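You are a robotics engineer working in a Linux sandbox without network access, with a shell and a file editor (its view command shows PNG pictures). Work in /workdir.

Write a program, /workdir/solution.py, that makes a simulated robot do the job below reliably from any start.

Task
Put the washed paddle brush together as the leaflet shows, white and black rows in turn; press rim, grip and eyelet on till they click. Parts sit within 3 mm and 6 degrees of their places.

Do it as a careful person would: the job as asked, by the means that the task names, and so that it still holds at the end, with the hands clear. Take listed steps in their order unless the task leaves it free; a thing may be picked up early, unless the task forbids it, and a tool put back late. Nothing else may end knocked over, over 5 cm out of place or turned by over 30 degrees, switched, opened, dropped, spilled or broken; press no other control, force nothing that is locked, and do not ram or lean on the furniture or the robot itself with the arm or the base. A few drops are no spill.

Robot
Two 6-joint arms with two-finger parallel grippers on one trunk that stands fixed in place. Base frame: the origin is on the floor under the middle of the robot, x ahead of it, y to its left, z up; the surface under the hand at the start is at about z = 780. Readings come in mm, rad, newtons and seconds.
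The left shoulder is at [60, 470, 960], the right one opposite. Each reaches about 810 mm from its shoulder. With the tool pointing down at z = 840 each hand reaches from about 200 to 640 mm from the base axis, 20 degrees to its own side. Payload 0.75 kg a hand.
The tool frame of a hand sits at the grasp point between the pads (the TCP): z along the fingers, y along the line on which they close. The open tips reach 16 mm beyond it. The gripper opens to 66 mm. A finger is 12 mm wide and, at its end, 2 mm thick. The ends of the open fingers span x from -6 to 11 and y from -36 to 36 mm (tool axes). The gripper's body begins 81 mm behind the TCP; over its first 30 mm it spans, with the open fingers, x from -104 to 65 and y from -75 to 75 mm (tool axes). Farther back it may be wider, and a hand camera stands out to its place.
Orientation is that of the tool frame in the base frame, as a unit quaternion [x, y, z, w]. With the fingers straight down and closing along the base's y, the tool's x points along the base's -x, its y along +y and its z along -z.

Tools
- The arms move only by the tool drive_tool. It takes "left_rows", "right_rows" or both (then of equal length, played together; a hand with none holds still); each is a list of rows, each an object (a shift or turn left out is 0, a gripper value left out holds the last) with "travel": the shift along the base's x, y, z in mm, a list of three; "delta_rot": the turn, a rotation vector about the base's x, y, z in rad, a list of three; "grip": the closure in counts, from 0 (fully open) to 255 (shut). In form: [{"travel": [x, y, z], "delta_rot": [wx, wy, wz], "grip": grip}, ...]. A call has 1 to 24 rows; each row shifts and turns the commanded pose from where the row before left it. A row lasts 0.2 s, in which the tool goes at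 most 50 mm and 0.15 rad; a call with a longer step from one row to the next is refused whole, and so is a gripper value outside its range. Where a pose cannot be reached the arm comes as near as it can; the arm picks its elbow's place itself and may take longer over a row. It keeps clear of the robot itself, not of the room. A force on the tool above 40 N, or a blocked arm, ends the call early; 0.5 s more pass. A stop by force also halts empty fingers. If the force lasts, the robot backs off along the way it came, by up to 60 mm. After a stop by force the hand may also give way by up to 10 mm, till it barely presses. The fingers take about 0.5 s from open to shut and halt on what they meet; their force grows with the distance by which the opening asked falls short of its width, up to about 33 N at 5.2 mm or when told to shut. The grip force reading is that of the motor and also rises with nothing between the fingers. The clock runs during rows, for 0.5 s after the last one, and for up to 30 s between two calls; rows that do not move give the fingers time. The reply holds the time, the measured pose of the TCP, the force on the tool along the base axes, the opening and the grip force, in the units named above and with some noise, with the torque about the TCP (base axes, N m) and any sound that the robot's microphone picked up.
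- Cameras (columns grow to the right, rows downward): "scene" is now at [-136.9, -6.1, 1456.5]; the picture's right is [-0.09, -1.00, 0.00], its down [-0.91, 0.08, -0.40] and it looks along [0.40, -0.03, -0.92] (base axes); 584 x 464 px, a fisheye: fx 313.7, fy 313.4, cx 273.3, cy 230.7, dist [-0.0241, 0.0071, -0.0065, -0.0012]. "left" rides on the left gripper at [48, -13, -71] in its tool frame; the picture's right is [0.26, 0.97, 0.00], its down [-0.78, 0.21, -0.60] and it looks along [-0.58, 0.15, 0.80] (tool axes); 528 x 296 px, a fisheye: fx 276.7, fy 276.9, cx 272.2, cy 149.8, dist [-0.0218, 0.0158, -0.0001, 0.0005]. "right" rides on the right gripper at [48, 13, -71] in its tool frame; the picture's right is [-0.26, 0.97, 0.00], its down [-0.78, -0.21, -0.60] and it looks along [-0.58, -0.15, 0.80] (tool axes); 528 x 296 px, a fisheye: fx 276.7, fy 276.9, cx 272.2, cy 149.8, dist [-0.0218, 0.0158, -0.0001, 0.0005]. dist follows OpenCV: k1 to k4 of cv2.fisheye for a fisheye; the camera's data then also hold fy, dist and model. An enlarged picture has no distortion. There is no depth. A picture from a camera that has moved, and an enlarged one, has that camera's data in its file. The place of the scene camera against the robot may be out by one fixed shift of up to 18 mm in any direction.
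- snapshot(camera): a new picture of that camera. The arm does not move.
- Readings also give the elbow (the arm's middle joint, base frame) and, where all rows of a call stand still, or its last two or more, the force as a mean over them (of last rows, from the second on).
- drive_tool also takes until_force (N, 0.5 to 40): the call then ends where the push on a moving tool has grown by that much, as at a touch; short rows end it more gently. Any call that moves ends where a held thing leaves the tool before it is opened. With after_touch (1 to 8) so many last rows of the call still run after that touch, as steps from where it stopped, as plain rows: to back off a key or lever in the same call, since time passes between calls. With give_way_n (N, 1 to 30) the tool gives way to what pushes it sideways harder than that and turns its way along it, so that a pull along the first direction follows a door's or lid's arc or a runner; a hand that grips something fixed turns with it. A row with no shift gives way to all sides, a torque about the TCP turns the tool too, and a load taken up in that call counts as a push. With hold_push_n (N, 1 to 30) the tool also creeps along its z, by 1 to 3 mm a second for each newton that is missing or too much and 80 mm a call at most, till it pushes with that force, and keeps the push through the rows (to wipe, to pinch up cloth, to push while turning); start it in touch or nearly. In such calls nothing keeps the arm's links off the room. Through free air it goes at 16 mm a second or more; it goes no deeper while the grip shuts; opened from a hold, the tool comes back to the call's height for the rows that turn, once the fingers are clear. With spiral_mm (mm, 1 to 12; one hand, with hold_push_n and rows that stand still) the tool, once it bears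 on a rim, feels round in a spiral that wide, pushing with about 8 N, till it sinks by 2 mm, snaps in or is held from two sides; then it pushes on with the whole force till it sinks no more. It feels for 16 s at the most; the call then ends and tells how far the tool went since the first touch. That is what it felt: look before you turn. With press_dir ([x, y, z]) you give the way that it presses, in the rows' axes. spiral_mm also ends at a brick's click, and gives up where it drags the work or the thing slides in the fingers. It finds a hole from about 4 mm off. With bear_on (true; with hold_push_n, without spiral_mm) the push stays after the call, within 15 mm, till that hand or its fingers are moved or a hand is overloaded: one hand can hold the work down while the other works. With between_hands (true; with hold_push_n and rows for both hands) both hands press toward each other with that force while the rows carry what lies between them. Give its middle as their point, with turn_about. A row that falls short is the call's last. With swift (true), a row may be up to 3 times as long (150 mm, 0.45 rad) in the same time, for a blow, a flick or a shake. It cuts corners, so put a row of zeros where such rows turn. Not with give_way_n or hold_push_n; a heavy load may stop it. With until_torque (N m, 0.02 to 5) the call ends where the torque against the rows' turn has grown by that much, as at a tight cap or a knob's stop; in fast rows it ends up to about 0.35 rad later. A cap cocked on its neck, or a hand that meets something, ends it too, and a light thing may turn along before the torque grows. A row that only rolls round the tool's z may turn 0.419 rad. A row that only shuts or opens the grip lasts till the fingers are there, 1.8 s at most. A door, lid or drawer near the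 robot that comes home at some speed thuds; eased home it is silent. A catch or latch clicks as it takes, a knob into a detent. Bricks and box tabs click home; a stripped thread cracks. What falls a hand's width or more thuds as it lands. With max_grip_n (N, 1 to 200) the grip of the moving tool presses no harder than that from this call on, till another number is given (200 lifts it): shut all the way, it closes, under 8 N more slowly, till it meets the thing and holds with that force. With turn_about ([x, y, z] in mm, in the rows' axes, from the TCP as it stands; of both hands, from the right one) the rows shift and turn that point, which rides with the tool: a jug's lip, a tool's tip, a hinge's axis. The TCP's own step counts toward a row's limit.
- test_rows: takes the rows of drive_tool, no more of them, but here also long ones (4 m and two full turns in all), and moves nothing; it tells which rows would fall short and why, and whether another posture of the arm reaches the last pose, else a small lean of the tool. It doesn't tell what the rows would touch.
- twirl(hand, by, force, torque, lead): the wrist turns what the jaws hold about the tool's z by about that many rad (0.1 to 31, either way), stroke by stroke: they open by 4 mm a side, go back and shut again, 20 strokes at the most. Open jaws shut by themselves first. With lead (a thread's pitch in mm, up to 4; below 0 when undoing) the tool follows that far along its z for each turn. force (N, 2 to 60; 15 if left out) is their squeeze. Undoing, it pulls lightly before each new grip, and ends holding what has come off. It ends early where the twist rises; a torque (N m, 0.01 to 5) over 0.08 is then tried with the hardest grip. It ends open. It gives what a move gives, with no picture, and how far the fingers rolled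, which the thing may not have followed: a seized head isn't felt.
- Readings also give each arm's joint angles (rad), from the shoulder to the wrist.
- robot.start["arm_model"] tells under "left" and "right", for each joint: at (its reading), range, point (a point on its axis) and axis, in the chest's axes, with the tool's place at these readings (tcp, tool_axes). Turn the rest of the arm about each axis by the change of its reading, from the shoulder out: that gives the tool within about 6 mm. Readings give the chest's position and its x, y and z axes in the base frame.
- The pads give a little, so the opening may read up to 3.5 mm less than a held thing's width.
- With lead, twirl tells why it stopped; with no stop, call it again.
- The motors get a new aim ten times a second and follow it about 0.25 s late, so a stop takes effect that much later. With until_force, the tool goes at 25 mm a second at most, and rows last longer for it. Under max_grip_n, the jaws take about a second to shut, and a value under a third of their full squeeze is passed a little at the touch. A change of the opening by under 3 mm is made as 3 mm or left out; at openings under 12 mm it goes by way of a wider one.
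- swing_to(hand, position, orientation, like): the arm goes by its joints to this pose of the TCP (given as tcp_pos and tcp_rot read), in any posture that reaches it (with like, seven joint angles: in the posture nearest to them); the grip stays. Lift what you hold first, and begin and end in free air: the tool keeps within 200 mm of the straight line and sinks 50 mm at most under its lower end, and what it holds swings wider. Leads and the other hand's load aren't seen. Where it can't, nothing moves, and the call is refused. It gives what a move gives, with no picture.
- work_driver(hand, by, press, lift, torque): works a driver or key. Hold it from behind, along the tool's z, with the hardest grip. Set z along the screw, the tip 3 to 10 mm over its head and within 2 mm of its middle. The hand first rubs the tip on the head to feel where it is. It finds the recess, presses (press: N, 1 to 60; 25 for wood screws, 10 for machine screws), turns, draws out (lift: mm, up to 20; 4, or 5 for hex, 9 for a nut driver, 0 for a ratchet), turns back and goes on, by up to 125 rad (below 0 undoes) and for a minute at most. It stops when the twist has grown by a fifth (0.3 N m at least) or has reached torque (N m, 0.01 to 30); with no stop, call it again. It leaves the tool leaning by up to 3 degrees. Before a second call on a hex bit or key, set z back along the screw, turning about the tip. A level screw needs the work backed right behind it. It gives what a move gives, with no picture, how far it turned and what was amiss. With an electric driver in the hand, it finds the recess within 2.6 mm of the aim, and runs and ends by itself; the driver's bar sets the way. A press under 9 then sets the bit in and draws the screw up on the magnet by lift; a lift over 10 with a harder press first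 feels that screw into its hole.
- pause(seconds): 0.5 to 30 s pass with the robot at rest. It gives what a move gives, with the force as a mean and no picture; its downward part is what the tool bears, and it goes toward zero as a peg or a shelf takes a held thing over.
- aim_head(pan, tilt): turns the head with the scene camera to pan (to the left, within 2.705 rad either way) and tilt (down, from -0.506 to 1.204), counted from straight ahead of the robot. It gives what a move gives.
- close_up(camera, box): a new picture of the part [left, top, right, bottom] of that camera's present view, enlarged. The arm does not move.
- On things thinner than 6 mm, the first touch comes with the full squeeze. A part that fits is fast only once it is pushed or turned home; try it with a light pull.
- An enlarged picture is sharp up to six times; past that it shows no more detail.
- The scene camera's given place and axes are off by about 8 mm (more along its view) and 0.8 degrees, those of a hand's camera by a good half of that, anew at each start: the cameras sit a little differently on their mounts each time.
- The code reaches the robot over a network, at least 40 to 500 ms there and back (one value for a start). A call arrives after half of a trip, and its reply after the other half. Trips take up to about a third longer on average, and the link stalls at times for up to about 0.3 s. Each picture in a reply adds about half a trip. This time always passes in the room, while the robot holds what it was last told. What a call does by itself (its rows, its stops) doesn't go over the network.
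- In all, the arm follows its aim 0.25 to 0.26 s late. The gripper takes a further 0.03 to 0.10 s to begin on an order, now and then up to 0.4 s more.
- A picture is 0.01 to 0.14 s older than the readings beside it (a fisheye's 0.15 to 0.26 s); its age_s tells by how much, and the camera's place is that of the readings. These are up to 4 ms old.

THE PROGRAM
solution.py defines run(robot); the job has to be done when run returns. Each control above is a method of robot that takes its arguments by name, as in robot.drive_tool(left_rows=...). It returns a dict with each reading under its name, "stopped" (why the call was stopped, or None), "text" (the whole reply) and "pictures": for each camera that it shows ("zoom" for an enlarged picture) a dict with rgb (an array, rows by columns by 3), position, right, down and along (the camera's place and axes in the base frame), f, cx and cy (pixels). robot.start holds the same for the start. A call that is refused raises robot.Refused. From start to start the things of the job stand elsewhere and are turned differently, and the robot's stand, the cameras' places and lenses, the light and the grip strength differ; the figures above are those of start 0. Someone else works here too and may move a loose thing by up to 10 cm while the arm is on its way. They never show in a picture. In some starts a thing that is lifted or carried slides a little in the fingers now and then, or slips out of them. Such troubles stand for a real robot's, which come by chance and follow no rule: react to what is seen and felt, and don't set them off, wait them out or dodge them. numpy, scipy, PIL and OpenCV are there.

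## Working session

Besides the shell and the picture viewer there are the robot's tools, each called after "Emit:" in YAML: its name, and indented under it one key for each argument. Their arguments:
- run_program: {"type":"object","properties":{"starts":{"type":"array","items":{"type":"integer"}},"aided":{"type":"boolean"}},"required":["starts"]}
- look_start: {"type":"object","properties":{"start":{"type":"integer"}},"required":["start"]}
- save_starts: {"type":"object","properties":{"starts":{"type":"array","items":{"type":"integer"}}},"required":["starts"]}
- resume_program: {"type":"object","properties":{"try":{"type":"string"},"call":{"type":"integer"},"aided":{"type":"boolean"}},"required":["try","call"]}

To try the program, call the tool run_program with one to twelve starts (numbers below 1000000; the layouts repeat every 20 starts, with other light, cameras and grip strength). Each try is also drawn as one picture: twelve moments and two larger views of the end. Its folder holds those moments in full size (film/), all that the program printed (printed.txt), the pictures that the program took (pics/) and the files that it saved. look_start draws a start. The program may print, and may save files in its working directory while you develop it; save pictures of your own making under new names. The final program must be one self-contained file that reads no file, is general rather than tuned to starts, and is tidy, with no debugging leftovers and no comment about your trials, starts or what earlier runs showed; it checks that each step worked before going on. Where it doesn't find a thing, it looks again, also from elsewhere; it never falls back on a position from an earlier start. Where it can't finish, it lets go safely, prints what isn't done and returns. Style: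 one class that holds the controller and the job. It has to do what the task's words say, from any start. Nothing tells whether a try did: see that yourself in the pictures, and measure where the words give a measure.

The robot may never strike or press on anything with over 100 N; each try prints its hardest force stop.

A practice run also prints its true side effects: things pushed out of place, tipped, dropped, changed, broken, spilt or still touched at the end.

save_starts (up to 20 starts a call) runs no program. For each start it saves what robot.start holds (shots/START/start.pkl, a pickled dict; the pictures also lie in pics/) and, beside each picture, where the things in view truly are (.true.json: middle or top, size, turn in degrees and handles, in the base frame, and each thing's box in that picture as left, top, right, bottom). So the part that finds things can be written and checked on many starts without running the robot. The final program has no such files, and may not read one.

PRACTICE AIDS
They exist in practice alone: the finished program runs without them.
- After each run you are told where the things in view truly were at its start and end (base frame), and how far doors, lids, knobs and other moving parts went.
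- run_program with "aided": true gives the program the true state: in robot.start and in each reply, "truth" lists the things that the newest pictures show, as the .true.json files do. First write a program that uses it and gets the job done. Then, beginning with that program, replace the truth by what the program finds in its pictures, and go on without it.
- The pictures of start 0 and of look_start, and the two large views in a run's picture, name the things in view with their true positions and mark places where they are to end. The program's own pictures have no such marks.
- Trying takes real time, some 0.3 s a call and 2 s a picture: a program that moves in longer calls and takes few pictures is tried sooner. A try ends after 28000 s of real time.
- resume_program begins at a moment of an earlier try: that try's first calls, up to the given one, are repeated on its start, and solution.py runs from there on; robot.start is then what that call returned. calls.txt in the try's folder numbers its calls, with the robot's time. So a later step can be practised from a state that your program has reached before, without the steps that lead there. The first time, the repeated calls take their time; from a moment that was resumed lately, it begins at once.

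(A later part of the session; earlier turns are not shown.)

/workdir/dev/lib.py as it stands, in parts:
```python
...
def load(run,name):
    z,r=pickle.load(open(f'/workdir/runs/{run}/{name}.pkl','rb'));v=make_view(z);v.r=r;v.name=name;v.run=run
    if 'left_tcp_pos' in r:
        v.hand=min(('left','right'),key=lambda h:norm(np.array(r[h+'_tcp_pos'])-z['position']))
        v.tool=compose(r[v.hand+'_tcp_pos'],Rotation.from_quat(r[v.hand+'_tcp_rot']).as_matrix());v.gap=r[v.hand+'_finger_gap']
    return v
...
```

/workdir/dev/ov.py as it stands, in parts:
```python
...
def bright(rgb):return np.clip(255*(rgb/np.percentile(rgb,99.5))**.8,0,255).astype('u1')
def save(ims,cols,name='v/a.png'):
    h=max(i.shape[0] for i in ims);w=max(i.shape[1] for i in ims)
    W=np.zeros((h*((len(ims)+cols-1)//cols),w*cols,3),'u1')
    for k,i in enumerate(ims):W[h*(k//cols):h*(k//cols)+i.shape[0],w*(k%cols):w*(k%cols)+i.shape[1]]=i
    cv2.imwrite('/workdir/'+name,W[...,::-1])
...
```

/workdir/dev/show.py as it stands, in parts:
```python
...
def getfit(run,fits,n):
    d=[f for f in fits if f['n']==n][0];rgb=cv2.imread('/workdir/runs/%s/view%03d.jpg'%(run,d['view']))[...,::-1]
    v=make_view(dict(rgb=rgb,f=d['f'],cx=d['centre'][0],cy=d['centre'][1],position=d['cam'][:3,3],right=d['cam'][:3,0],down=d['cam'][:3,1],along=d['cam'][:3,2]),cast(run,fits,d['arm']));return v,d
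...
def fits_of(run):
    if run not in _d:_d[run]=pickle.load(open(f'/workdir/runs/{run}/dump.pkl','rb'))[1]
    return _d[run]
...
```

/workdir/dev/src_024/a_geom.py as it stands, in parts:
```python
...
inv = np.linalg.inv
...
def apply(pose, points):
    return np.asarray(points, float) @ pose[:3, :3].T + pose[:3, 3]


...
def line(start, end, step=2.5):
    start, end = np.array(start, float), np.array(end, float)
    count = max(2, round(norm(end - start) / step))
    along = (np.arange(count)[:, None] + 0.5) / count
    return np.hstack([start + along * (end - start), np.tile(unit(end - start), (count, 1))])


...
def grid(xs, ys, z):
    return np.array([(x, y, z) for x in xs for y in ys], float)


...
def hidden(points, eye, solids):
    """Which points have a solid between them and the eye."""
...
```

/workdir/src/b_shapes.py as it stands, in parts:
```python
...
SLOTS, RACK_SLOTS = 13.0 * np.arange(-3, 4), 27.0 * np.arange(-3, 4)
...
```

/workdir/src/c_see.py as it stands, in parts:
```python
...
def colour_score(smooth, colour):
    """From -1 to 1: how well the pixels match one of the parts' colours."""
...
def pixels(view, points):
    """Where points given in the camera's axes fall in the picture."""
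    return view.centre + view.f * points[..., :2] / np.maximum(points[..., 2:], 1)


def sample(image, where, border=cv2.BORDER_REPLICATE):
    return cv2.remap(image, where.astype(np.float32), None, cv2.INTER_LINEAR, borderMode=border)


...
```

```bash
cd /workdir; cat dev/show.py; cat dev/lg.sh; ls runs | tail -20; for s in 0 1 10 12 13 7; do echo "== $s"; grep -E "TROUBLE|SPOT|PICK|PUT|CHECK|SURVEY|CAL|ROWS" runs/026_start$s/log.txt | cut -c1-130 | head -70; done
```

```text
import sys
from lib import *
def getfit(run,fits,n):
    d=[f for f in fits if f['n']==n][0];rgb=cv2.imread('/workdir/runs/%s/view%03d.jpg'%(run,d['view']))[...,::-1]
    v=make_view(dict(rgb=rgb,f=d['f'],cx=d['centre'][0],cy=d['centre'][1],position=d['cam'][:3,3],right=d['cam'][:3,0],down=d['cam'][:3,1],along=d['cam'][:3,2]),cast(run,fits,d['arm']));return v,d
_c={}
def cast(run,fits,arm):
    if (run,arm) not in _c:_c[run,arm]=np.median(np.vstack([greys(cv2.imread('/workdir/runs/%s/view%03d.jpg'%(run,n))[...,::-1]) for n in sorted({d['view'] for d in fits if d['arm']==arm})[:30]]),0)
    return _c[run,arm]
_d={}
def fits_of(run):
    if run not in _d:_d[run]=pickle.load(open(f'/workdir/runs/{run}/dump.pkl','rb'))[1]
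    return _d[run]
if __name__=='__main__':
    import os
    if os.path.exists('v/a.png'):os.remove('v/a.png')
    cols,sc=int(sys.argv[1]),float(sys.argv[2]);ims=[]
    for n in sys.argv[3:]:
        if '_' in n:a,b=n.split('_');run='%03d_start%s'%(int(a),b);continue
        v,d=getfit(run,fits_of(run),int(n.rstrip('cp')));ims.append(draw(v,d['shape'],d['prior'] if 'p' in n else d['pose'],d['screens'],sc,'%s %s %s %.2f'%(run.split('start')[1],n,d['name'],d['match']),'c' in n))
    save(ims,cols)
#!/bin/bash
# lg.sh run start from_time to_time [exclude]
awk -v a=$3 -v b=$4 '$1>=a && $1<=b' /workdir/runs/$(printf %03d $1)_start$2/log.txt | grep -v "${5:-check\|<gene}" | sed 's/  */ /g;s/\[ /[/g;s/0\. /0 /g;s/-0 /0 /g' | cut -c1-120
024_start17
024_start3
024_start7
024_start9
025_start0
025_start1
025_start10
025_start11
025_start12
025_start13
025_start14
025_start18
025_start19
025_start8
026_start0
026_start1
026_start10
026_start12
026_start13
026_start7
== 0
8 SURVEY ['board(472 -190 780 y9 t0)', 'rack(410 278 780 y77 t0)', 'body(502 -23 780 y-90 t0)', 'cushion(587 -79 780 y98 t0)', 'ri
90 CAL left True [  0.   0.   1. -55.   6. -15.] [ 9.6 24.4  0. ] call 40
145 CAL right True [ -0.   2.   1.  48.  42. -32.] [ 0.7 10.6  0. ] call 69
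158 ROWS True [3, 2, 1, 0, -1, -2, -3] call 74
158 SPOT (349 -13 780 y-90 t0) 2s
185 PICK left body (508 76 781 y-90 t0) grasp 15 lean 5 stretch 540 call 83
218 PUT body (349 -13 780 y-90 t0)
267 PICK right cushion (586 -72 785 y91 t7) grasp 1 lean -35 stretch 602 call 123
417 SPOT None 2s
430 PICK left row 1 (439 381 791 y166 t0) grasp 5 lean 5 stretch 394 call 246
487 PICK left row 3 (432 354 791 y166 t0) grasp 6 lean 15 stretch 401 call 281
547 PICK left row 5 (425 328 791 y166 t0) grasp 16 lean 15 stretch 392 call 323
613 PICK left row 7 (419 302 791 y166 t0) grasp 6 lean 15 stretch 415 call 375
717 PICK left row 2 (413 275 791 y166 t0) grasp 15 lean 5 stretch 402 call 456
773 PICK left row 4 (407 249 791 y166 t0) grasp 5 lean 5 stretch 423 call 499
842 PICK left row 6 (402 223 792 y167 t0) grasp 15 lean 5 stretch 418 call 548
911 CHECK ['row 3', 'row 2', 'rim', 'grip', 'eyelet']
951 TROUBLE the row 2 was not found call 612
962 SURVEY ['row 2(649 316 780 y178 t0)'] call 623
1036 PICK left row 3 (432 103 797 y101 t99) grasp 26 lean 15 stretch 525 call 636
1072 TROUBLE the row 3 was not found call 648
1084 SURVEY ['row 3(644 460 782 y-170 t90)'] call 659
1147 TROUBLE the row 3 was not found call 668
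1158 SURVEY ['row 3(444 384 782 y-16 t90)'] call 679
1218 TROUBLE the row 3 was not found call 688
1229 SURVEY ['row 3(444 384 782 y-16 t90)'] call 699
1288 TROUBLE the row 3 was not found call 708
1299 SURVEY ['row 3(444 384 782 y-16 t90)'] call 719
1356 TROUBLE the row 3 was not found call 728
1365 SURVEY ['row 3(638 460 782 y6 t90)'] call 739
1414 TROUBLE the row 3 was not found call 745
1432 SURVEY ['row 3(383 185 782 y-16 t90)'] call 756
1502 TROUBLE the row 3 was not found call 768
1514 SURVEY ['row 3(382 185 782 y-16 t90)'] call 779
1584 TROUBLE the row 3 was not found call 791
1594 SURVEY ['row 3(383 185 782 y-16 t90)'] call 802
1661 TROUBLE the row 3 was not found call 814
== 1
7 SURVEY ['board(530 -402 780 y176 t0)', 'rack(445 65 780 y89 t0)', 'body(555 -225 780 y-90 t0)', 'cushion(447 -262 780 y0 t0)', '
83 CAL left True [-0. -3.  3.  3. 30.  9.] [-12.7  19.1   0. ] call 40
133 CAL right True [ -0.   3.  -4.  65. -12.  25.] [ 5.7 10.8  0. ] call 69
148 ROWS True [3, 2, 1, 0, -1, -2, -3] call 75
148 SPOT None 9s
184 PICK right cushion (452 -253 780 y0 t0) grasp 4 lean -5 stretch 424 call 84
272 SPOT (541 480 780 y75 t0) 12s
272 PICK right body (564 -218 780 y-89 t0) grasp 47 lean 25 stretch 521 call 160
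307 PUT body (541 -48 780 y-90 t0)
337 PICK left body (521 -37 780 y-88 t0) grasp 17 lean 25 stretch 568 call 193
369 PUT body (541 480 780 y75 t0)
398 PICK left row 1 (435 166 791 y178 t0) grasp 15 lean 5 stretch 473 call 224
460 PICK left row 3 (434 139 791 y179 t0) grasp 15 lean 5 stretch 489 call 273
505 PICK left row 5 (433 112 791 y179 t0) grasp 15 lean 5 stretch 505 call 310
557 PICK left row 7 (432 84 791 y179 t0) grasp 16 lean 15 stretch 499 call 353
611 PICK left row 2 (432 58 791 y178 t0) grasp 15 lean 5 stretch 542 call 397
671 PICK left row 4 (430 31 791 y178 t0) grasp 15 lean 5 stretch 560 call 445
732 PICK left row 6 (430 4 791 y179 t0) grasp 16 lean 15 stretch 552 call 495
797 CHECK ['row 3', 'row 5', 'row 7', 'rim', 'grip', 'eyelet']
834 TROUBLE the row 5 was not found call 554
844 SURVEY ['row 5(731 112 782 y178 t90)'] call 565
920 PICK left row 7 (543 517 789 y-13 t0) grasp 6 lean 15 stretch 510 call 581
956 PUT row 7 (445 512 780 y75 t0)
1003 TROUBLE the row 3 was not found call 624
1014 SURVEY ['row 3(461 184 782 y-4 t90)'] call 635
1058 TROUBLE the row 3 was not found call 641
1074 SURVEY ['row 3(724 259 782 y-176 t90)'] call 652
1133 TROUBLE the row 3 was not found call 662
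1145 SURVEY ['row 3(585 -324 782 y178 t90)'] call 674
1213 SPOT None 19s
1213 SPOT None 13s
1213 SPOT None 15s
1213 SPOT None 13s
1213 SPOT None 11s
== 10
7 SURVEY ['board(482 -225 780 y179 t0)', 'rack(415 258 780 y85 t0)', 'body(511 -10 780 y-87 t0)', 'cushion(568 -65 780 y147 t0)', 
82 CAL left True [ -0.  -5.   9.  25. -26.  24.] [ -4.2 -26.7   0. ] call 40
128 CAL right True [  0.  -3.   0. -79.   9. -43.] [-9.8  3.7  0. ] call 69
143 ROWS True [3, 2, 1, 0, -1, -2, -3] call 76
143 SPOT (370 -36 780 y-75 t0) 2s
177 PICK right cushion (550 -60 784 y153 t6) grasp 8 lean 35 stretch 609 call 88
208 PUT cushion (386 -52 780 y165 t0)
224 SPOT (370 44 780 y-165 t0) 2s
457 TROUBLE no grasp for the body was found call 198
465 SPOT (370 44 780 y-150 t0) 2s
465 PICK left body (506 -29 780 y-87 t0) grasp 16 lean 15 stretch 574 call 199
491 PUT body (370 44 780 y-150 t0)
542 PICK right cushion (385 -53 778 y165 t0) grasp 13 lean -15 stretch 507 call 246
607 SPOT None 3s
621 PICK left row 1 (415 312 791 y177 t0) grasp 6 lean 15 stretch 417 call 312
672 PICK left row 3 (414 285 791 y177 t0) grasp 15 lean 5 stretch 395 call 352
720 PICK left row 5 (412 258 791 y177 t0) grasp 5 lean 5 stretch 426 call 388
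758 PICK left row 7 (411 231 790 y177 t0) grasp 15 lean 5 stretch 417 call 422
812 PICK left row 2 (409 204 791 y177 t0) grasp 14 lean -5 stretch 451 call 464
867 PICK left row 4 (408 177 791 y177 t0) grasp 14 lean -5 stretch 467 call 512
929 PICK left row 6 (406 149 791 y177 t0) grasp 14 lean -5 stretch 485 call 570
1005 CHECK ['row 5', 'rim', 'grip', 'eyelet']
1020 TROUBLE the row 5 was not found call 646
1039 SURVEY ['row 5(668 298 782 y178 t90)'] call 657
1126 TROUBLE the row 5 was not found call 674
1134 SURVEY ['row 5(422 365 782 y-4 t90)'] call 685
1190 TROUBLE the row 5 was not found call 694
1200 SURVEY ['row 5(661 445 782 y-170 t90)'] call 705
1286 TROUBLE the row 5 was not found call 719
1297 SURVEY ['row 5(662 446 782 y-170 t90)'] call 730
1362 TROUBLE the row 5 was not found call 742
1373 SURVEY ['row 5(679 298 782 y178 t90)'] call 753
1444 TROUBLE the row 5 was not found call 766
1457 SURVEY ['row 5(679 298 782 y178 t90)'] call 778
1532 TROUBLE the row 5 was not found call 794
1542 SURVEY ['row 5(396 153 782 y-4 t90)'] call 805
1598 TROUBLE the row 5 was not found call 814
1608 SURVEY ['row 5(679 298 782 y178 t90)'] call 825
1678 TROUBLE the row 5 was not found call 841
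1687 SURVEY ['row 5(679 298 782 y178 t90)'] call 852
1746 TROUBLE the row 5 was not found call 865
== 12
8 SURVEY ['board(520 -280 780 y0 t0)', 'rack(472 198 780 y77 t0)', 'body(522 -116 780 y-105 t0)', 'cushion(447 -127 780 y135 t0)',
91 CAL left True [  0.  -3.   3.  19. -18.  12.] [11.3 -6.5  0. ] call 40
144 CAL right True [ -0.  -3.   3. -34. -25. -39.] [11.4  4.8  0. ] call 69
161 ROWS True [3, 2, 1, 0, -1, -2, -3] call 76
161 SPOT (439 -3 780 y180 t0) 5s
191 PICK right cushion (454 -121 783 y131 t4) grasp 17 lean 25 stretch 524 call 85
215 PUT cushion (404 13 780 y90 t0)
231 SPOT (532 477 780 y45 t0) 4s
231 PICK right body (528 -110 781 y-107 t0) grasp 47 lean 25 stretch 495 call 110
252 PUT body (516 -3 780 y-105 t0)
283 PICK left body (516 -15 780 y-106 t0) grasp 17 lean 25 stretch 599 call 138
325 PUT body (532 477 780 y45 t0)
369 PICK left cushion (405 2 780 y89 t0) grasp 6 lean 15 stretch 548 call 178
457 SPOT None 4s
457 PICK left row 1 (500 270 791 y168 t0) grasp 15 lean 5 stretch 483 call 242
526 PICK left row 3 (495 244 791 y168 t0) grasp 15 lean 5 stretch 488 call 289
573 PICK left row 5 (488 218 791 y168 t0) grasp 15 lean 5 stretch 494 call 323
655 PICK left row 7 (482 191 791 y169 t0) grasp 15 lean 5 stretch 501 call 387
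710 PICK left row 2 (477 165 791 y169 t0) grasp 4 lean -5 stretch 514 call 425
769 PICK left row 4 (472 138 791 y169 t0) grasp 4 lean -5 stretch 525 call 469
834 PICK left row 6 (467 112 791 y169 t0) grasp 15 lean 5 stretch 534 call 519
943 CHECK ['row 4', 'rim', 'grip', 'eyelet']
987 TROUBLE the row 4 was not found call 608
997 SURVEY ['row 4(473 -597 753 y147 t0)'] call 619
1044 TROUBLE the row 4 was not found call 625
1064 SURVEY ['row 4(466 -595 753 y153 t0)'] call 636
1122 TROUBLE the row 4 was not found call 645
1134 SURVEY ['row 4(466 -595 753 y153 t0)'] call 656
1181 TROUBLE the row 4 was not found call 662
1198 SURVEY ['row 4(749 -337 782 y-22 t90)'] call 673
1255 SPOT None 5s
1255 SPOT None 6s
1255 SPOT None 7s
1255 SPOT None 5s
1255 SPOT None 6s
1255 SPOT None 5s
== 13
7 SURVEY ['board(550 -222 780 y0 t0)', 'rack(478 260 780 y89 t0)', 'body(622 -25 780 y-90 t0)', 'cushion(476 48 780 y123 t0)', 'ri
81 CAL left True [-0. -6.  6. 58. 20.  1.] [-28.1 -31.4   0. ] call 40
133 CAL right True [ -0.   4.  -8.   2. -44. -27.] [-12.4 -11.8   0. ] call 70
147 ROWS True [3, 2, 1, 0, -1, -2, -3] call 76
147 SPOT (544 476 780 y30 t0) 2s
152 PICK left body (584 -53 779 y-92 t0) grasp 97 lean 25 stretch 598 call 79
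182 PUT body (544 476 780 y30 t0)
220 PICK left cushion (443 23 778 y120 t0) grasp 14 lean -5 stretch 561 call 113
291 SPOT None 1s
291 PICK left row 1 (451 310 791 y179 t0) grasp 15 lean 5 stretch 419 call 172
338 PICK left row 3 (451 283 791 y179 t0) grasp 15 lean 5 stretch 429 call 207
383 PICK left row 5 (450 256 791 y179 t0) grasp 15 lean 5 stretch 439 call 247
443 PICK left row 7 (449 229 791 y179 t0) grasp 15 lean 5 stretch 450 call 297
500 PICK left row 2 (449 202 791 y179 t0) grasp 4 lean -5 stretch 468 call 339
540 PICK left row 4 (448 175 791 y179 t0) grasp 4 lean -5 stretch 483 call 373
593 PICK left row 6 (447 149 791 y179 t0) grasp 4 lean -5 stretch 497 call 419
653 CHECK ['rim', 'grip', 'eyelet']
653 PICK right rim (526 -233 788 y90 t0) grasp 15 lean 5 stretch 518 call 469
696 PUT rim (411 -70 780 y105 t0)
720 PICK left rim (386 -79 778 y105 t0) grasp 7 lean 25 stretch 559 call 520
859 PICK right grip (405 -331 777 y1 t3) grasp 16 lean 15 stretch 331 call 626
890 PUT grip (400 -19 780 y105 t0)
933 PICK left grip (375 -32 776 y103 t4) grasp 6 lean 15 stretch 540 call 663
982 TROUBLE the grip is not where it was call 678
1000 PICK left grip (377 -24 789 y102 t14) grasp 7 lean 25 stretch 531 call 686
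1212 PICK right eyelet (622 -293 788 y-0 t0) grasp 67 lean 25 stretch 501 call 837
1240 PUT eyelet (395 -17 780 y0 t0)
1278 PICK left eyelet (370 -27 779 y0 t0) grasp 56 lean 15 stretch 536 call 875
== 7
9 SURVEY ['board(395 -355 780 y176 t0)', 'rack(322 138 780 y89 t0)', 'body(437 -186 780 y-105 t0)', 'cushion(490 -176 780 y80 t0)'
91 CAL left True [ -0.  -3.   1. -25.  45.  -4.] [-22.3   4.6   0. ] call 40
151 CAL right True [ -0.   3.  -1.  60. -52.  73.] [-3.2  0.7  0. ] call 70
168 ROWS True [3, 2, 1, 0, -1, -2, -3] call 77
168 SPOT (297 -55 780 y135 t0) 4s
197 PICK right cushion (486 -180 785 y78 t11) grasp 15 lean 5 stretch 540 call 86
236 PUT cushion (349 -110 780 y75 t0)
252 SPOT (431 18 780 y90 t0) 3s
252 PICK right body (437 -191 780 y-106 t0) grasp 15 lean 5 stretch 548 call 123
280 PUT body (431 18 780 y90 t0)
323 PICK right cushion (349 -111 780 y75 t0) grasp 7 lean 25 stretch 535 call 157
422 SPOT None 6s
438 PICK left row 1 (302 223 791 y179 t0) grasp 16 lean 15 stretch 311 call 237
530 PICK left row 3 (301 197 791 y179 t0) grasp 16 lean 15 stretch 327 call 304
575 PICK left row 5 (301 170 791 y179 t0) grasp 16 lean 15 stretch 345 call 338
624 PICK left row 7 (300 142 791 y179 t0) grasp 5 lean 5 stretch 429 call 375
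686 PICK left row 2 (299 115 791 y179 t0) grasp 15 lean 5 stretch 414 call 417
804 PICK left row 4 (299 88 791 y180 t0) grasp 5 lean 5 stretch 473 call 514
876 PICK left row 6 (299 61 791 y179 t0) grasp 15 lean 5 stretch 458 call 565
964 CHECK ['rim', 'grip', 'eyelet']
964 PICK right rim (381 -356 788 y85 t0) grasp 7 lean 25 stretch 385 call 624
1103 PICK right grip (287 -204 779 y151 t4) grasp 5 lean 5 stretch 362 call 722
1249 PICK right eyelet (426 -248 785 y-105 t73) grasp 127 lean 25 stretch 362 call 823
```

```bash
cd /workdir; grep -E "fit [0-9]+ (stand|inspe)" runs/026_start0/log.txt | cut -c1-100 | head -32; cat dev/lib.py | head -40
```

```text
417    fit 88 inspe cushion 0.90 0.82 1.0 [-1.8  5.6 -0.4  0.2 -0.2 -2.7] z784.5 T(334 -22 789 y-94)
442    fit 97 stand row 1 0.92 0.75 0.6 [ 0.   0.   0.1 -0.6 -0.1 -0. ] z791.4 T(438 372 803 y-104)
487    fit 110 inspe row 1 0.93 0.61 0.7 [ 0.1 -1.3  0.3 -2.5 -0.5 -0.1] z789.2 T(335 17 799 y86)
496    fit 112 stand row 3 0.67 0.75 0.9 [ 0.1  0.6  0.   0.9  0.5 -1.3] z791.0 T(431 346 803 y-104)
547    fit 125 inspe row 3 0.81 0.64 0.7 [-0.1  0.  -0.   0.3 -0.1 -0.4] z788.8 T(333 -8 799 y86)
553    fit 127 stand row 5 0.64 0.74 0.8 [ 0.1 -0.6  0.1 -0.8 -0.2 -1.1] z791.3 T(424 319 803 y-104)
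613    fit 140 inspe row 5 0.80 0.54 0.8 [-0.2 -0.2  0.3 -0.7  0.3 -0. ] z789.0 T(331 -33 799 y-94)
622    fit 142 stand row 7 0.65 0.74 0.8 [ 0.1  0.1  0.2  1.   0.  -0. ] z791.7 T(418 293 803 y-104)
717    fit 155 inspe row 7 0.83 0.64 0.8 [-0.2  0.   0.4 -1.  -0.4 -0.2] z789.3 T(329 -59 799 y85)
723    fit 157 stand row 2 0.76 0.74 1.0 [-0.2 -0.6  0.   1.6  0.1  0.2] z791.6 T(411 267 802 y-104)
773    fit 170 inspe row 2 0.79 0.49 1.0 [-0.4  1.5  1.9  2.8  0.5  0.5] z789.0 T(334 20 799 y85)
783    fit 172 stand row 4 0.68 0.75 0.8 [-0.3  0.2 -0.  -1.8  0.7  0.1] z791.7 T(405 240 802 y-104)
842    fit 187 inspe row 4 0.83 0.48 0.9 [-0.2  0.1 -2.1 -0.7 -0.6  0.2] z789.1 T(332 -7 799 y86)
846    fit 189 stand row 6 0.74 0.75 1.0 [ 0.1 -0.2 -0.   1.9 -0.1 -0. ] z791.3 T(399 214 802 y-104)
903    fit 202 inspe row 6 0.80 0.48 0.9 [-0.1 -0.1  0.2 -0.2  0.5  0.2] z788.7 T(330 -32 799 y-95)
911    fit 204 stand row 1 0.79 0.61 1.0 [ 0.1  0.3  0.   0.1 -0.1  0. ] z788.6 T(335 20 799 y85)
911    fit 205 stand row 3 0.84 0.58 -0.6 [-0.   0.1  0.  -0.1  0.1 -0.1] z788.6 T(333 7 798 y-95)
911    fit 206 stand row 5 0.83 0.58 -0.4 [-0.  -0.   0.  -0.4 -0.2 -0.4] z788.5 T(331 -19 798 y85)
911    fit 207 stand row 7 0.74 0.55 -0.1 [ 0.1 -0.2  0.   0.1  0.1  0.5] z788.5 T(329 -45 798 y-95)
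911    fit 208 stand row 2 0.50 0.36 1.0 [ 0.1 -1.2 -0.   1.3  0.1 -0.1] z788.6 T(335 20 799 y85)
911    fit 209 stand row 4 0.67 0.48 1.0 [ 0.2 -0.2  0.   0.8 -0.1 -0.3] z788.6 T(332 -6 799 y85)
911    fit 210 stand row 6 0.75 0.49 0.8 [-0.1  0.1  0.  -1.   0.4 -0.5] z788.5 T(330 -32 799 y-95)
import pickle,sys,glob,time
for f in sorted(glob.glob('/workdir/src/[a-d]_*.py')): exec(compile(open(f).read(),f,'exec'))
from scipy.optimize import least_squares
np.set_printoptions(suppress=True,linewidth=160,precision=2)
def load(run,name):
    z,r=pickle.load(open(f'/workdir/runs/{run}/{name}.pkl','rb'));v=make_view(z);v.r=r;v.name=name;v.run=run
    if 'left_tcp_pos' in r:
        v.hand=min(('left','right'),key=lambda h:norm(np.array(r[h+'_tcp_pos'])-z['position']))
        v.tool=compose(r[v.hand+'_tcp_pos'],Rotation.from_quat(r[v.hand+'_tcp_rot']).as_matrix());v.gap=r[v.hand+'_finger_gap']
    return v
_cal={}
def fingers(v):
    key=(v.run,v.hand)
    if key not in _cal:
        try:u=load(v.run,f'fin_{v.hand}0')
        except FileNotFoundError:u=None
        if u is None:_cal[key]=(inv(v.pose)@v.tool,5)
        else:
            T=inv(u.pose)@u.tool
            f=fit_edges(u,finger_shape(u.gap),T,T,np.array([5,5,5,.01,.01,.01]),np.zeros((0,6,4)),5)
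            print('cal',key,inv(f.pose)[:3,3],round(f.match,2));_cal[key]=(f.pose,1)
    T,g=_cal[key];return moved(T,finger_shape(v.gap).solids,g)
def bright(rgb):return np.clip(255*(rgb/np.percentile(rgb,99.5))**.8,0,255).astype('u1')
def draw(v,shape,T,screens,s=1,txt='',crop=False):
    p=edge_profiles(v,shape,T,screens,14,.5);im=bright(v.rgb);o=np.zeros(2)
    if crop and p is not None:
        lo,hi=p.where.min(0),p.where.max(0);w=int(min(528,(hi-lo).max()+30));o=np.clip(((lo+hi-w)/2).astype(int),0,528-w)
        im=im[o[1]:o[1]+w,o[0]:o[0]+w];s=s*528/w
    im=cv2.resize(im,None,fx=s,fy=s,interpolation=cv2.INTER_CUBIC if s>1 else cv2.INTER_AREA)
    if p is not None:
        sh,w=nearest_edges(p,.5,1.)
        for u,a,b in zip(p.where-o,sh,w):
            x,y=np.round((u+.5)*s-1).astype(int)
            if 0<=x<im.shape[1] and 0<=y<im.shape[0]:im[y:y+2,x:x+2]=(0,255,0) if abs(a)<1.2 and b>.3 else (0,128,255)
    cv2.putText(im,txt,(3,14),0,.5,(255,255,0),1)
    return im
def save(ims,cols,name='v/a.png'):
    h=max(i.shape[0] for i in ims);w=max(i.shape[1] for i in ims)
    W=np.zeros((h*((len(ims)+cols-1)//cols),w*cols,3),'u1')
    for k,i in enumerate(ims):W[h*(k//cols):h*(k//cols)+i.shape[0],w*(k%cols):w*(k%cols)+i.shape[1]]=i
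```

```bash
cd /workdir/dev; cat > t13.py <<'EOF'
from show import *
import glob,os
res={0:[],1:[]}
for run in sorted(os.path.basename(p) for p in glob.glob('/workdir/runs/026_*')+glob.glob('/workdir/runs/024_*')):
    try:F=fits_of(run)
    except Exception:continue
    filled=set();body=None;out=[];seen=set()
    for d in F:
        if d['name']=='body':body=d['cam']@d['pose']
        who=d['who']
        if who=='inspect' and d['name'].startswith('row') and d['match']>.45:filled.add(int(d['name'][4])-1)
        check=who=='stands' and len(filled)==7
        if (who=='inspect' and (d['name'].startswith('row') or d['name']=='cushion') or check) and d['view'] not in seen:
            seen.add(d['view'])
            v,_=getfit(run,F,d['n']);T=inv(v.pose)@body;line_=[]
            for k,x in enumerate(SLOTS):
                P=apply(T,grid((x-1,x,x+1),range(-20,21,2),13.5));w=pixels(v,P)
                ok=((w>1)&(w<v.size-2)).all(1)&~hidden(P,np.zeros(3),d['screens'][:2].astype(float))
                sc=colour_score(sample(v.smooth,w[None]),'red')[0]
                f=(sc[ok]>0).mean() if ok.mean()>.4 else np.nan
                if f==f:res[k in filled].append((f,run,d['n'],k))
                line_.append('%s%.1f'%('#' if k in filled else ' ',f))
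            if check:print(run,d['n'],' '.join(line_));break
for k in res:
    a=sorted(res[k]);print(k,len(a),np.percentile([x[0] for x in a],[0,1,5,50,95,99,100]),[(round(x[0],2),)+x[1:] for x in (a[-6:] if k else a[:6])])
EOF
python3 t13.py
```

```text
026_start0 204 #0.0 #0.0 #0.0 #0.0 #0.0 #0.0 #0.0
026_start1 184 #0.0 #0.0 #0.0 #0.0 #0.0 #0.0 #0.0
026_start10 289 #0.0 #0.0 #0.0 #0.0 #0.0 #0.0 #0.0
026_start12 204 #0.0 #0.0 #0.0 #0.0 #0.0 #0.0 #0.0
026_start13 170 #0.0 #0.0 #0.0 #0.0 #0.0 #0.0 #0.0
026_start7 208 #0.0 #0.0 #0.0 #0.0 #0.0 #0.0 #0.0
0 305 [0.17 0.48 0.78 1.   1.   1.   1.  ] [(np.float64(0.17), '024_start16', 126, 1), (np.float64(0.37), '026_start12', 151, 1), (np.float64(0.4), '026_start13', 121, 1), (np.float64(0.48), '024_start7', 139, 1), (np.float64(0.49), '024_start17', 184, 3), (np.float64(0.52), '024_start15', 147, 5)]
1 350 [0.   0.   0.   0.   0.   0.   0.05] [(np.float64(0.0), '026_start7', 208, 1), (np.float64(0.0), '026_start7', 208, 2), (np.float64(0.0), '026_start7', 208, 3), (np.float64(0.0), '026_start7', 208, 4), (np.float64(0.05), '026_start7', 208, 5), (np.float64(0.05), '026_start7', 208, 6)]
```

```bash
cd /workdir; dev/lg.sh 26 10 224 466 "settle" | cut -c1-110 | awk 'NR%3==0' | head -30; echo; dev/lg.sh 26 13 925 1003 "xx" | cut -c1-120 | head -50
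```

```text
229 fit 53 searc body 0.77 0.90 0.9 [-19.8 -9.9 -1.9 0.4 0.1 1.7] z778.3 T(503 37 785 y-87)
229 fit 56 searc body 0.75 0.92 0.9 [-19.7 -10 -1.1 0 -0.1 1.7] z779.0 T(503 37 785 y-87)
229 fit 59 adopt cushion 0.94 0.92 1.0 [-0.5 -1.4 1. -0.9 0.5 0.3] z779.3 T(397 -64 785 y-16)
251 fit 62 searc body 0.61 0.92 0.9 [36. 9.6 -9.2 0.8 3. -1.7] z769.9 T(503 37 785 y-87)
251 fit 65 adopt board 0.10 0.19 -0.1 [-0.1 6.7 0.4 0 0 -1.6] z776.9 
273 fit 68 searc body 0.75 0.92 0.9 [-19.6 -9.9 -0.9 0 -0.2 1.7] z778.8 T(503 37 785 y-87)
273 fit 71 searc body 0.72 0.92 0.9 [-18.7 -10 -0.2 0 -0.1 1.7] z779.5 T(503 37 785 y-87)
292 fit 74 searc body 0.90 0.89 1.0 [20 9.3 0.8 -0.1 0.3 -1.9] z779.6 T(503 37 785 y-87)
292 fit 77 searc body 0.90 0.88 1.0 [19.9 9.3 1. 0 0.1 -1.9] z779.7 T(503 37 785 y-87)
292 fit 80 adopt cushion 0.79 0.65 1.0 [-15.4 9.9 4.5 2.6 1.7 -1. ] z784.1 T(397 -64 785 y-16)
312 fit 83 searc body 0.70 0.92 0.8 [-18.5 -10.4 2.5 -1.2 -0.8 1.6] z782.2 T(503 37 785 y-87)
312 fit 86 adopt rack 0.63 0.11 0.6 [-9.9 15.3 -0.6 0 0 4.8] z779.1 T(409 235 788 y-93)
334 fit 89 searc body 0.84 0.93 0.8 [19.8 8.8 1. -0.1 0.3 -1.8] z780.1 T(503 37 785 y-87)
334 fit 92 searc body 0.84 0.93 0.8 [20.1 8.8 0.6 0 0 -1.8] z779.7 T(503 37 785 y-87)
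357 fit 95 searc body 0.75 0.92 0.9 [-19.9 -9.5 -1.4 0.4 0.2 1.9] z778.2 T(503 37 785 y-87)
357 fit 98 searc body 0.74 0.92 0.9 [-19.8 -9.7 -0.7 0 -0.1 1.8] z779.0 T(503 37 785 y-87)
357 fit 101 adopt cushion 0.94 0.92 1.0 [0.5 0.2 -0.7 -0.4 -0.2 0 ] z779.2 T(397 -64 785 y-16)
377 fit 104 searc body 0.90 0.86 1.0 [20.5 9.3 0.6 -0.1 0.2 -2. ] z779.6 T(503 37 785 y-87)
377 fit 107 adopt board 0.00 0.00 0.0 [0 0 0 0 0 -0.] z776.1 T(480 -235 787 y-90)
395 fit 110 searc body 0.75 0.90 0.9 [-19.8 -9.8 -1. 0.3 0 1.9] z778.8 T(503 37 785 y-87)
395 fit 113 searc body 0.72 0.92 0.8 [-18.2 -10 0.2 0 0 1.9] z780.0 T(503 37 785 y-87)
417 fit 116 searc body 0.85 0.93 0.8 [19.7 8.8 0.9 -0.2 0.2 -1.9] z779.9 T(503 37 785 y-87)
417 fit 119 searc body 0.85 0.93 0.8 [19.7 8.8 0.8 0 0.1 -1.9] z779.8 T(503 37 785 y-87)
417 fit 122 adopt cushion 0.00 0.00 -0.6 [-20.7 -7.4 2.3 0.5 -9.5 3. ] z782.1 T(397 -64 785 y-16)
437 fit 125 searc body 0.76 0.87 0.8 [-17.6 -9. -2.1 0.9 0.8 2.1] z777.7 T(503 37 785 y-87)
437 fit 128 adopt rack 0.35 0.31 -0.6 [4.4 10.5 0.6 0 0 6.3] z780.3 T(409 235 788 y-93)
457 fit 131 searc body 0.90 0.89 1.0 [20 9.6 0.5 0.4 0.1 -1.9] z779.6 T(503 37 785 y-87)
457 fit 134 searc body 0.90 0.89 1.0 [20 9.5 0.5 0 0.1 -1.8] z779.6 T(503 37 785 y-87)
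457 TROUBLE no grasp for the body was found call 198

933 fit 234 searc grip 0.88 0.78 0.2 [3.1 1.1 2.8 -0.7 0.9 -0.2] z781.8 T(389 -22 786 y-76)
933 fit 235 searc grip 0.87 0.78 0.2 [3.6 1.1 3.6 -1. 0.3 -0.1] z782.6 T(389 -22 786 y-76)
933 fit 236 searc grip 0.62 0.78 -0.0 [9.5 2.6 14.1 -1.4 -6.9 0.8] z793.1 T(389 -22 786 y-76)
933 fit 237 searc grip 0.85 0.78 0.3 [1.9 1. 1.5 0 0 -0.1] z780.5 T(389 -22 786 y-76)
933 fit 238 searc grip 0.86 0.78 0.2 [2.4 1.1 2.1 0 0 -0.1] z781.1 T(389 -22 786 y-76)
933 fit 239 searc grip 0.85 0.78 0.2 [-3. -0.2 -4.4 2.8 1.8 -0.3] z776.6 T(389 -22 786 y-76)
933 fit 240 searc grip 0.83 0.78 0.2 [-1.7 -0.2 -3.6 2.1 4.3 -0.6] z777.5 T(389 -22 786 y-76)
933 fit 241 searc grip 0.92 0.78 0.2 [-3.9 -0.2 -5.2 3.5 0.8 -0.1] z775.8 T(389 -22 786 y-76)
933 fit 242 searc grip 0.78 0.78 0.2 [-3.5 -0.6 -4.5 0 0 -0.1] z776.6 T(389 -22 786 y-76)
933 fit 243 searc grip 0.78 0.78 0.2 [-2.2 -0.4 -2.9 0 0 -0.1] z778.2 T(389 -22 786 y-76)
933 second (375 -32 776 y103 t4)
933 PICK left grip (375 -32 776 y103 t4) grasp 6 lean 15 stretch 540 call 663
949 fit 244 refit grip 0.39 0.60 0.8 [1.3 -3.5 0.4 0.1 0 0.3] z776.0 T(389 -22 786 y-76)
952 fit 245 searc grip 0.59 0.74 0.7 [2.7 -0.1 28.2 7.7 0.1 0.2] z803.9 T(389 -22 786 y-76)
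952 fit 246 searc grip 0.68 0.74 0.7 [4.1 -0.3 31.8 5. -0.3 0.3] z807.5 T(389 -22 786 y-76)
952 fit 247 searc grip 0.68 0.74 0.7 [3. -3. 21.1 -14.9 -0.3 0.2] z796.6 T(389 -22 786 y-76)
952 fit 248 searc grip 0.54 0.74 0.9 [1.6 -3.6 4.7 -3.5 -0.8 0.2] z780.3 T(389 -22 786 y-76)
952 fit 249 searc grip 0.46 0.74 0.9 [3.9 -3.6 4.1 -3.5 -0.8 0.4] z779.6 T(389 -22 786 y-76)
967 fit 250 searc grip 0.80 0.78 0.8 [-2.3 -2.7 -28.4 -3.6 1. 0.4] z779.0 T(389 -22 786 y-76)
967 fit 251 searc grip 0.74 0.78 0.7 [2.3 -3.5 -21.9 1.7 1. 0.4] z785.3 T(389 -22 786 y-76)
967 fit 252 searc grip 0.81 0.78 0.7 [4.4 -4.2 -17.1 4.5 -3.9 -0.5] z790.0 T(389 -22 786 y-76)
967 fit 253 searc grip 0.60 0.79 0.7 [-2. -3.7 -27.3 -8.4 -0.5 0 ] z780.0 T(389 -22 786 y-76)
967 fit 254 searc grip 0.59 0.79 0.7 [-1.1 -4. -26. -8.4 -0.5 0 ] z781.2 T(389 -22 786 y-76)
967 fit 255 searc grip 0.74 0.78 0.7 [-2.2 0.3 -4.2 -2.4 4.5 0.8] z785.8 T(389 -22 786 y-76)
967 fit 256 searc grip 0.74 0.78 0.7 [-1.7 0.3 -3.7 -2. 4.3 0.7] z786.4 T(389 -22 786 y-76)
967 fit 257 searc grip 0.73 0.78 0.8 [-4. 0.3 -5.3 -3.3 1.2 0.3] z784.7 T(389 -22 786 y-76)
967 fit 258 searc grip 0.51 0.79 0.7 [-2.3 -1.4 -3.5 -12.9 3.4 0.9] z786.1 T(389 -22 786 y-76)
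967 fit 259 searc grip 0.54 0.79 0.7 [-1.3 -1.6 -2.3 -12.9 3.4 0.9] z787.3 T(389 -22 786 y-76)
967 second (376 -25 786 y104 t11)
982 fit 260 refit grip 0.38 0.60 0.6 [-6.9 -2.2 -0.7 0 0 -0.3] z784.8 T(389 -22 786 y-76)
982 TROUBLE the grip is not where it was call 678
986 fit 261 searc grip 0.70 0.74 0.5 [-1.1 3.4 21.9 -0.2 0.7 -0.5] z807.9 T(389 -22 786 y-76)
986 fit 262 searc grip 0.66 0.74 0.5 [-1.5 3.4 22.5 -0.5 -0.2 -0.4] z808.6 T(389 -22 786 y-76)
986 fit 263 searc grip 0.61 0.73 0.6 [-2.5 3.2 15.9 4.7 -0.3 -0.4] z802.1 T(389 -22 786 y-76)
986 fit 264 searc grip 0.49 0.74 0.8 [-4.3 -3. -5.3 -10.5 -1. -0.4] z780.1 T(389 -22 786 y-76)
986 fit 265 searc grip 0.48 0.74 0.8 [-3.9 -3.1 -5.8 -10.5 -1. -0.4] z779.6 T(389 -22 786 y-76)
1000 fit 266 searc grip 0.54 0.79 0.8 [1.5 -5.4 -20.3 -10.1 -1.1 0.4] z787.0 T(389 -22 786 y-76)
1000 fit 267 searc grip 0.79 0.79 0.8 [-3.4 -2.4 -29.4 -5.5 -0.5 0.6] z778.7 T(389 -22 786 y-76)
1000 fit 268 searc grip 0.61 0.79 0.7 [4.3 -8.3 -9.7 -11.4 -11.9 -3.8] z796.7 T(389 -22 786 y-76)
1000 fit 269 searc grip 0.66 0.79 0.8 [-3.1 -3.4 -28.2 -10.3 -1.7 0.1] z779.7 T(389 -22 786 y-76)
1000 fit 270 searc grip 0.60 0.79 0.8 [-2.6 -3.6 -27.3 -10.3 -1.8 0.1] z780.5 T(389 -22 786 y-76)
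1000 fit 271 searc grip 0.71 0.78 0.7 [6.5 -2.7 11.3 9.1 -2.2 -0.5] z789.6 T(389 -22 786 y-76)
1000 fit 272 searc grip 0.49 0.79 0.5 [8. -5.4 12.9 -4.7 1.2 0.5] z790.9 T(389 -22 786 y-76)
1000 fit 273 searc grip 0.73 0.78 0.8 [5.1 -2.5 10.4 8.3 -4.9 -1.3] z788.8 T(389 -22 786 y-76)
1000 fit 274 searc grip 0.45 0.79 0.6 [5.4 -5.1 12.1 -4.8 -1.2 -0.4] z790.2 T(389 -22 786 y-76)
1000 fit 275 searc grip 0.42 0.79 0.6 [7.3 -5.3 12.8 -4.8 -1.2 -0.5] z790.8 T(389 -22 786 y-76)
1000 second (377 -24 789 y102 t14)
1000 PICK left grip (377 -24 789 y102 t14) grasp 7 lean 25 stretch 531 call 686
```

```bash
cd /workdir; python3 dev/show.py 3 0.62 26_13 237c 244c 246c 250c 260c 267c 2>&1 | tail -3; dev/lg.sh 26 13 1000 1215 "settle" | cut -c1-110 | head -50
```

```text
1000 fit 266 searc grip 0.54 0.79 0.8 [1.5 -5.4 -20.3 -10.1 -1.1 0.4] z787.0 T(389 -22 786 y-76)
1000 fit 267 searc grip 0.79 0.79 0.8 [-3.4 -2.4 -29.4 -5.5 -0.5 0.6] z778.7 T(389 -22 786 y-76)
1000 fit 268 searc grip 0.61 0.79 0.7 [4.3 -8.3 -9.7 -11.4 -11.9 -3.8] z796.7 T(389 -22 786 y-76)
1000 fit 269 searc grip 0.66 0.79 0.8 [-3.1 -3.4 -28.2 -10.3 -1.7 0.1] z779.7 T(389 -22 786 y-76)
1000 fit 270 searc grip 0.60 0.79 0.8 [-2.6 -3.6 -27.3 -10.3 -1.8 0.1] z780.5 T(389 -22 786 y-76)
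1000 fit 271 searc grip 0.71 0.78 0.7 [6.5 -2.7 11.3 9.1 -2.2 -0.5] z789.6 T(389 -22 786 y-76)
1000 fit 272 searc grip 0.49 0.79 0.5 [8. -5.4 12.9 -4.7 1.2 0.5] z790.9 T(389 -22 786 y-76)
1000 fit 273 searc grip 0.73 0.78 0.8 [5.1 -2.5 10.4 8.3 -4.9 -1.3] z788.8 T(389 -22 786 y-76)
1000 fit 274 searc grip 0.45 0.79 0.6 [5.4 -5.1 12.1 -4.8 -1.2 -0.4] z790.2 T(389 -22 786 y-76)
1000 fit 275 searc grip 0.42 0.79 0.6 [7.3 -5.3 12.8 -4.8 -1.2 -0.5] z790.8 T(389 -22 786 y-76)
1000 second (377 -24 789 y102 t14)
1000 PICK left grip (377 -24 789 y102 t14) grasp 7 lean 25 stretch 531 call 686
1017 fit 276 refit grip 0.60 0.73 0.5 [-3.2 1.3 0.2 -0.2 0 0.3] z789.1 T(389 -22 786 y-76)
1020 fit 277 searc grip 0.75 0.75 0.6 [-3. -2.1 10.2 -21.5 5.4 1.8] z798.0 T(389 -22 786 y-76)
1020 fit 278 searc grip 0.66 0.75 0.5 [-2.3 -1.8 13.3 -17.3 4.8 1.5] z801.1 T(389 -22 786 y-76)
1020 fit 279 searc grip 0.44 0.74 0.7 [-6.9 -3. -10.1 -5.4 4.3 0.9] z777.9 T(389 -22 786 y-76)
1020 fit 280 searc grip 0.76 0.73 0.8 [-6.6 0.6 -9.6 -13.1 3.6 1.2] z779.2 T(389 -22 786 y-76)
1020 fit 281 searc grip 0.71 0.73 0.8 [-6.4 0.5 -8.9 -13.1 3.6 1.2] z779.8 T(389 -22 786 y-76)
1034 fit 282 searc grip 0.84 0.78 0.5 [5.2 -1.1 7.3 5.9 -2.6 -0.5] z786.5 T(389 -22 786 y-76)
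1034 fit 283 searc grip 0.78 0.78 0.4 [5. 0.6 7.7 15.7 -2. -0.2] z786.9 T(389 -22 786 y-76)
1034 fit 284 searc grip 0.92 0.78 0.5 [-2.2 0.4 -4.3 -2.8 2.5 0.6] z774.9 T(389 -22 786 y-76)
1034 fit 285 searc grip 0.77 0.78 0.5 [0.6 -0.2 0.1 0 0 0 ] z779.3 T(389 -22 786 y-76)
1034 fit 286 searc grip 0.74 0.78 0.5 [1.4 -0.5 1.2 0 0 -0.1] z780.4 T(389 -22 786 y-76)
1034 fit 287 searc grip 0.78 0.78 0.4 [2.9 -0.8 4.2 3.3 0.4 0.1] z779.0 T(389 -22 786 y-76)
1034 fit 288 searc grip 0.78 0.78 0.4 [3.4 -0.9 4.8 3.8 0.2 0 ] z779.6 T(389 -22 786 y-76)
1034 fit 289 searc grip 0.88 0.78 0.5 [1.2 -0.5 2.8 2.3 -3.2 -0.8] z777.7 T(389 -22 786 y-76)
1034 fit 290 searc grip 0.81 0.78 0.5 [1.8 -0.6 3.5 2.8 -2.6 -0.6] z778.3 T(389 -22 786 y-76)
1034 fit 291 searc grip 0.78 0.78 0.5 [2.4 -0.8 4.3 2.8 -2.5 -0.6] z779.2 T(389 -22 786 y-76)
1034 second (376 -31 778 y103 t1)
1051 fit 292 refit grip 0.83 0.73 0.8 [0.9 0.4 0 0.4 0.7 0.2] z777.6 T(389 -22 786 y-76)
1062 fit 293 refit grip 0.73 0.73 0.7 [0.2 -0.3 -0.2 0 0 0 ] z777.5 T(389 -22 786 y-76)
1068 fit 294 fit grip 0.69 0.52 0.8 [0 0.1 -0.4 -0.1 -0.1 0.3] z818.4 T(389 -22 827 y-76)
1068 fit 295 fit grip 0.77 0.54 0.8 [0.1 -0.1 -0.1 -0.8 3.5 1.1] z818.7 T(389 -22 827 y-76)
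1068 held 13.9 [0.5 -0.1 0.3 -0.8 2.9 1.1]
1068 INSERT grip (537 466 780 y28 t0) stretch 321 call 717
1079 fit 296 fit grip 0.78 0.54 0.9 [0.1 0 0 -0.1 0 0.1] z815.1 T(447 425 821 y28)
1079 fit 297 refit body 0.87 0.07 0.9 [0.9 0.4 0.4 0 0.1 0 ] z780.5 T(489 448 785 y29)
1082 fit 298 fit grip 0.81 0.54 0.9 [0 0 0 0 0 0.] z802.6 T(449 424 809 y28)
1082 fit 299 refit body 0.88 0.08 0.9 [0.9 0.5 0.3 0 0.1 -0.1] z780.4 T(489 448 785 y29)
1097 fit 300 fit grip 0.78 0.54 0.9 [0 0 0 0 0 0.] z795.8 T(451 425 802 y28)
1097 fit 301 refit body 0.87 0.08 1.0 [0 0.3 0 0 0 0 ] z780.4 T(489 448 785 y29)
1111 sunk insert [0.3 -0.2 2.6 -0.2 -0.6 -0.3] 5.2
1112 fit 302 fit grip 0.79 0.54 0.9 [0 0 0.1 0.1 -0.1 0 ] z789.8 T(449 426 796 y27)
1112 fit 303 refit body 0.88 0.09 0.9 [0.1 0 0 0 0 0 ] z780.5 T(490 448 785 y28)
1112 contact [0.5 -0.1 2.6 -0.2 -0.8 -0.3] out 3.1 T(449 426 796 y27)
1117 fit 304 fit grip 0.77 0.54 0.9 [0 0 -0.1 -0.1 0.1 0 ] z804.4 T(449 426 810 y27)
1117 fit 305 refit body 0.86 0.08 0.9 [0.1 -0.6 0 0 0 -0.1] z780.5 T(490 448 785 y29)
1123 fit 306 fit grip 0.78 0.54 0.9 [0 0 0 0 0 0.] z795.5 T(452 426 802 y28)
1123 fit 307 refit body 0.86 0.08 0.9 [0 0.1 0 0 0 0 ] z780.4 T(490 448 785 y29)
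1154 sunk insert [-1.1 -0.3 2.1 -0.3 0.4 0.1] 7.3
```

View /workdir/v/a.png

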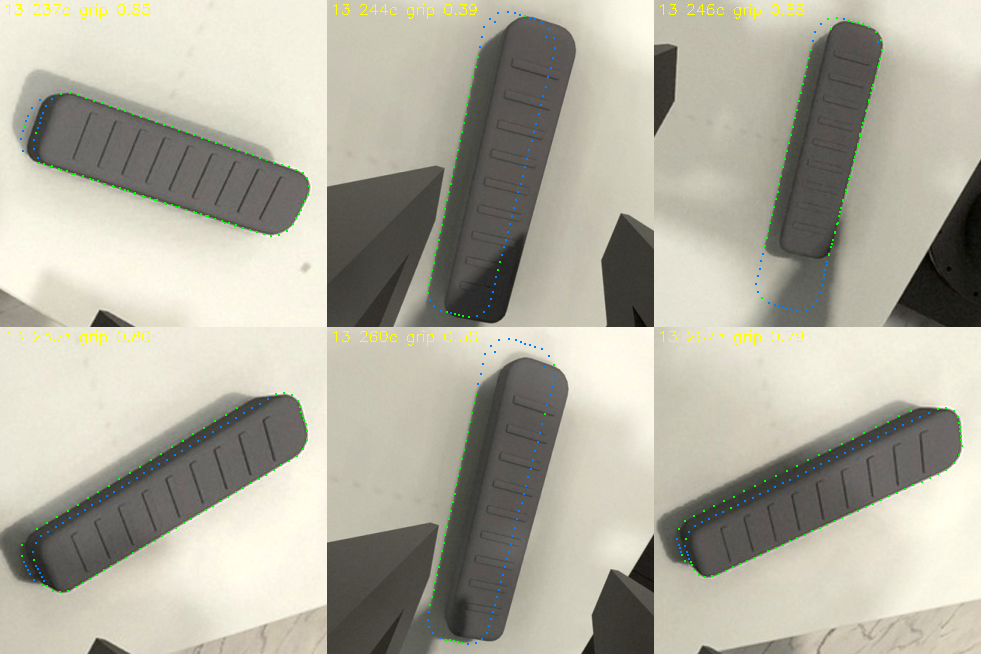

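```bash
cd /workdir; ls shots | tr '\n' ' '; python3 - <<'EOF'
import json,glob
for s in range(20):
    f=glob.glob(f'shots/{s}/pics/*scene.true.json') or glob.glob(f'shots/{s}/**/*scene*.true.json',recursive=True)
    t=json.load(open(f[0]));t=t if isinstance(t,list) else t.get('things',t)
    o=[]
    for k in ('brush body','cushion','brush rim','handle grip','eyelet'):
        c=[x for x in t if k in x['name']]
        o.append('%4d %4d %3d'%tuple(c[0]['centre']) if c else '      -      ')
    print('%2d'%s,' | '.join(o))
EOF
cd dev; cat > t14.py <<'EOF'
from show import *
run='026_start13';F=fits_of(run);ims=[]
for n in (284,292):
    v,d=getfit(run,F,n);xs=np.arange(-36,36,.08);ys=np.arange(-11,11,.08)
    P=np.stack(np.broadcast_arrays(xs[None],ys[:,None],11.3),2);im=sample(bright(v.rgb),pixels(v,apply(d['pose'],P)))
    im=np.clip(im*1.6,0,255).astype('u1')
    for x in range(-30,31,6):cv2.line(im,(int((x+36)/.08),0),(int((x+36)/.08),25),(255,0,0),1)
    for y in (-5,0,5):cv2.line(im,(0,int((y+11)/.08)),(40,int((y+11)/.08)),(255,0,0),1)
    ims.append(im)
save(ims,1)
EOF
python3 t14.py
```

```text
0 1 10 11 12 13 14 15 16 17 18 19 2 3 4 5 6 7 8 9  0  510   55 785 |  588  -61 791 |  466 -176 793 |  437  101 786 |  526 -216 796
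 1  552 -144 785 |  445 -242 785 |  518 -380 793 |  611 -127 786 |  447 -111 788
 2  461 -112 785 |  404 -150 790 |  418 -335 793 |  298 -155 786 |  535 -154 788
 3  405   46 785 |  307  -20 785 |  368 -185 793 |  228 -252 786 |  283 -113 796
 4  524  -64 785 |  564 -363 792 |  468 -285 793 |  391 -147 786 |  562 -219 796
 5  467 -118 785 |  421 -192 792 |  413 -345 793 |  384  -43 786 |  272 -405 788
 6  510   55 785 |  425  104 785 |  468 -188 793 |  581  -73 786 |  583   91 788
 7  438 -124 785 |  472 -170 789 |  369 -348 793 |  272 -197 786 |  410 -246 788
 8  439  -63 785 |  366 -112 789 |  418 -285 793 |  546  -49 786 |  578  -91 788
 9  408    7 785 |  436 -115 793 |  366 -233 793 |  314   77 786 |  336   12 788
10  503   37 785 |  561  -76 790 |  468 -235 793 |  378 -280 794 |  579 -414 765
11  467  -75 785 |  520   18 785 |  417 -331 793 |  534 -122 786 |       -      
12  548  -60 785 |  454 -128 789 |  518 -285 793 |  752 -362 786 |  379 -365 788
13  599   19 785 |  456   33 785 |  515 -234 793 |  396 -330 786 |  611 -293 796
14  453 -102 785 |  449 -236 793 |  417 -342 793 |  516 -318 794 |  299 -131 788
15  387 -105 785 |  455 -287 793 |  362 -345 793 |  504 -421 786 |  239 -172 788
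16  412   28 785 |  486   10 789 |  368 -185 793 |  252  -64 786 |  232 -130 788
17  458  -37 785 |  504  -65 790 |  415 -273 793 |  300 -238 792 |  475 -301 796
18  527  -63 785 |  546 -171 791 |  468 -335 793 |  321  -37 786 |  563 -348 796
19  590  -27 785 |  602 -291 793 |  512 -297 793 |  558 -128 793 |  502  -36 788
```

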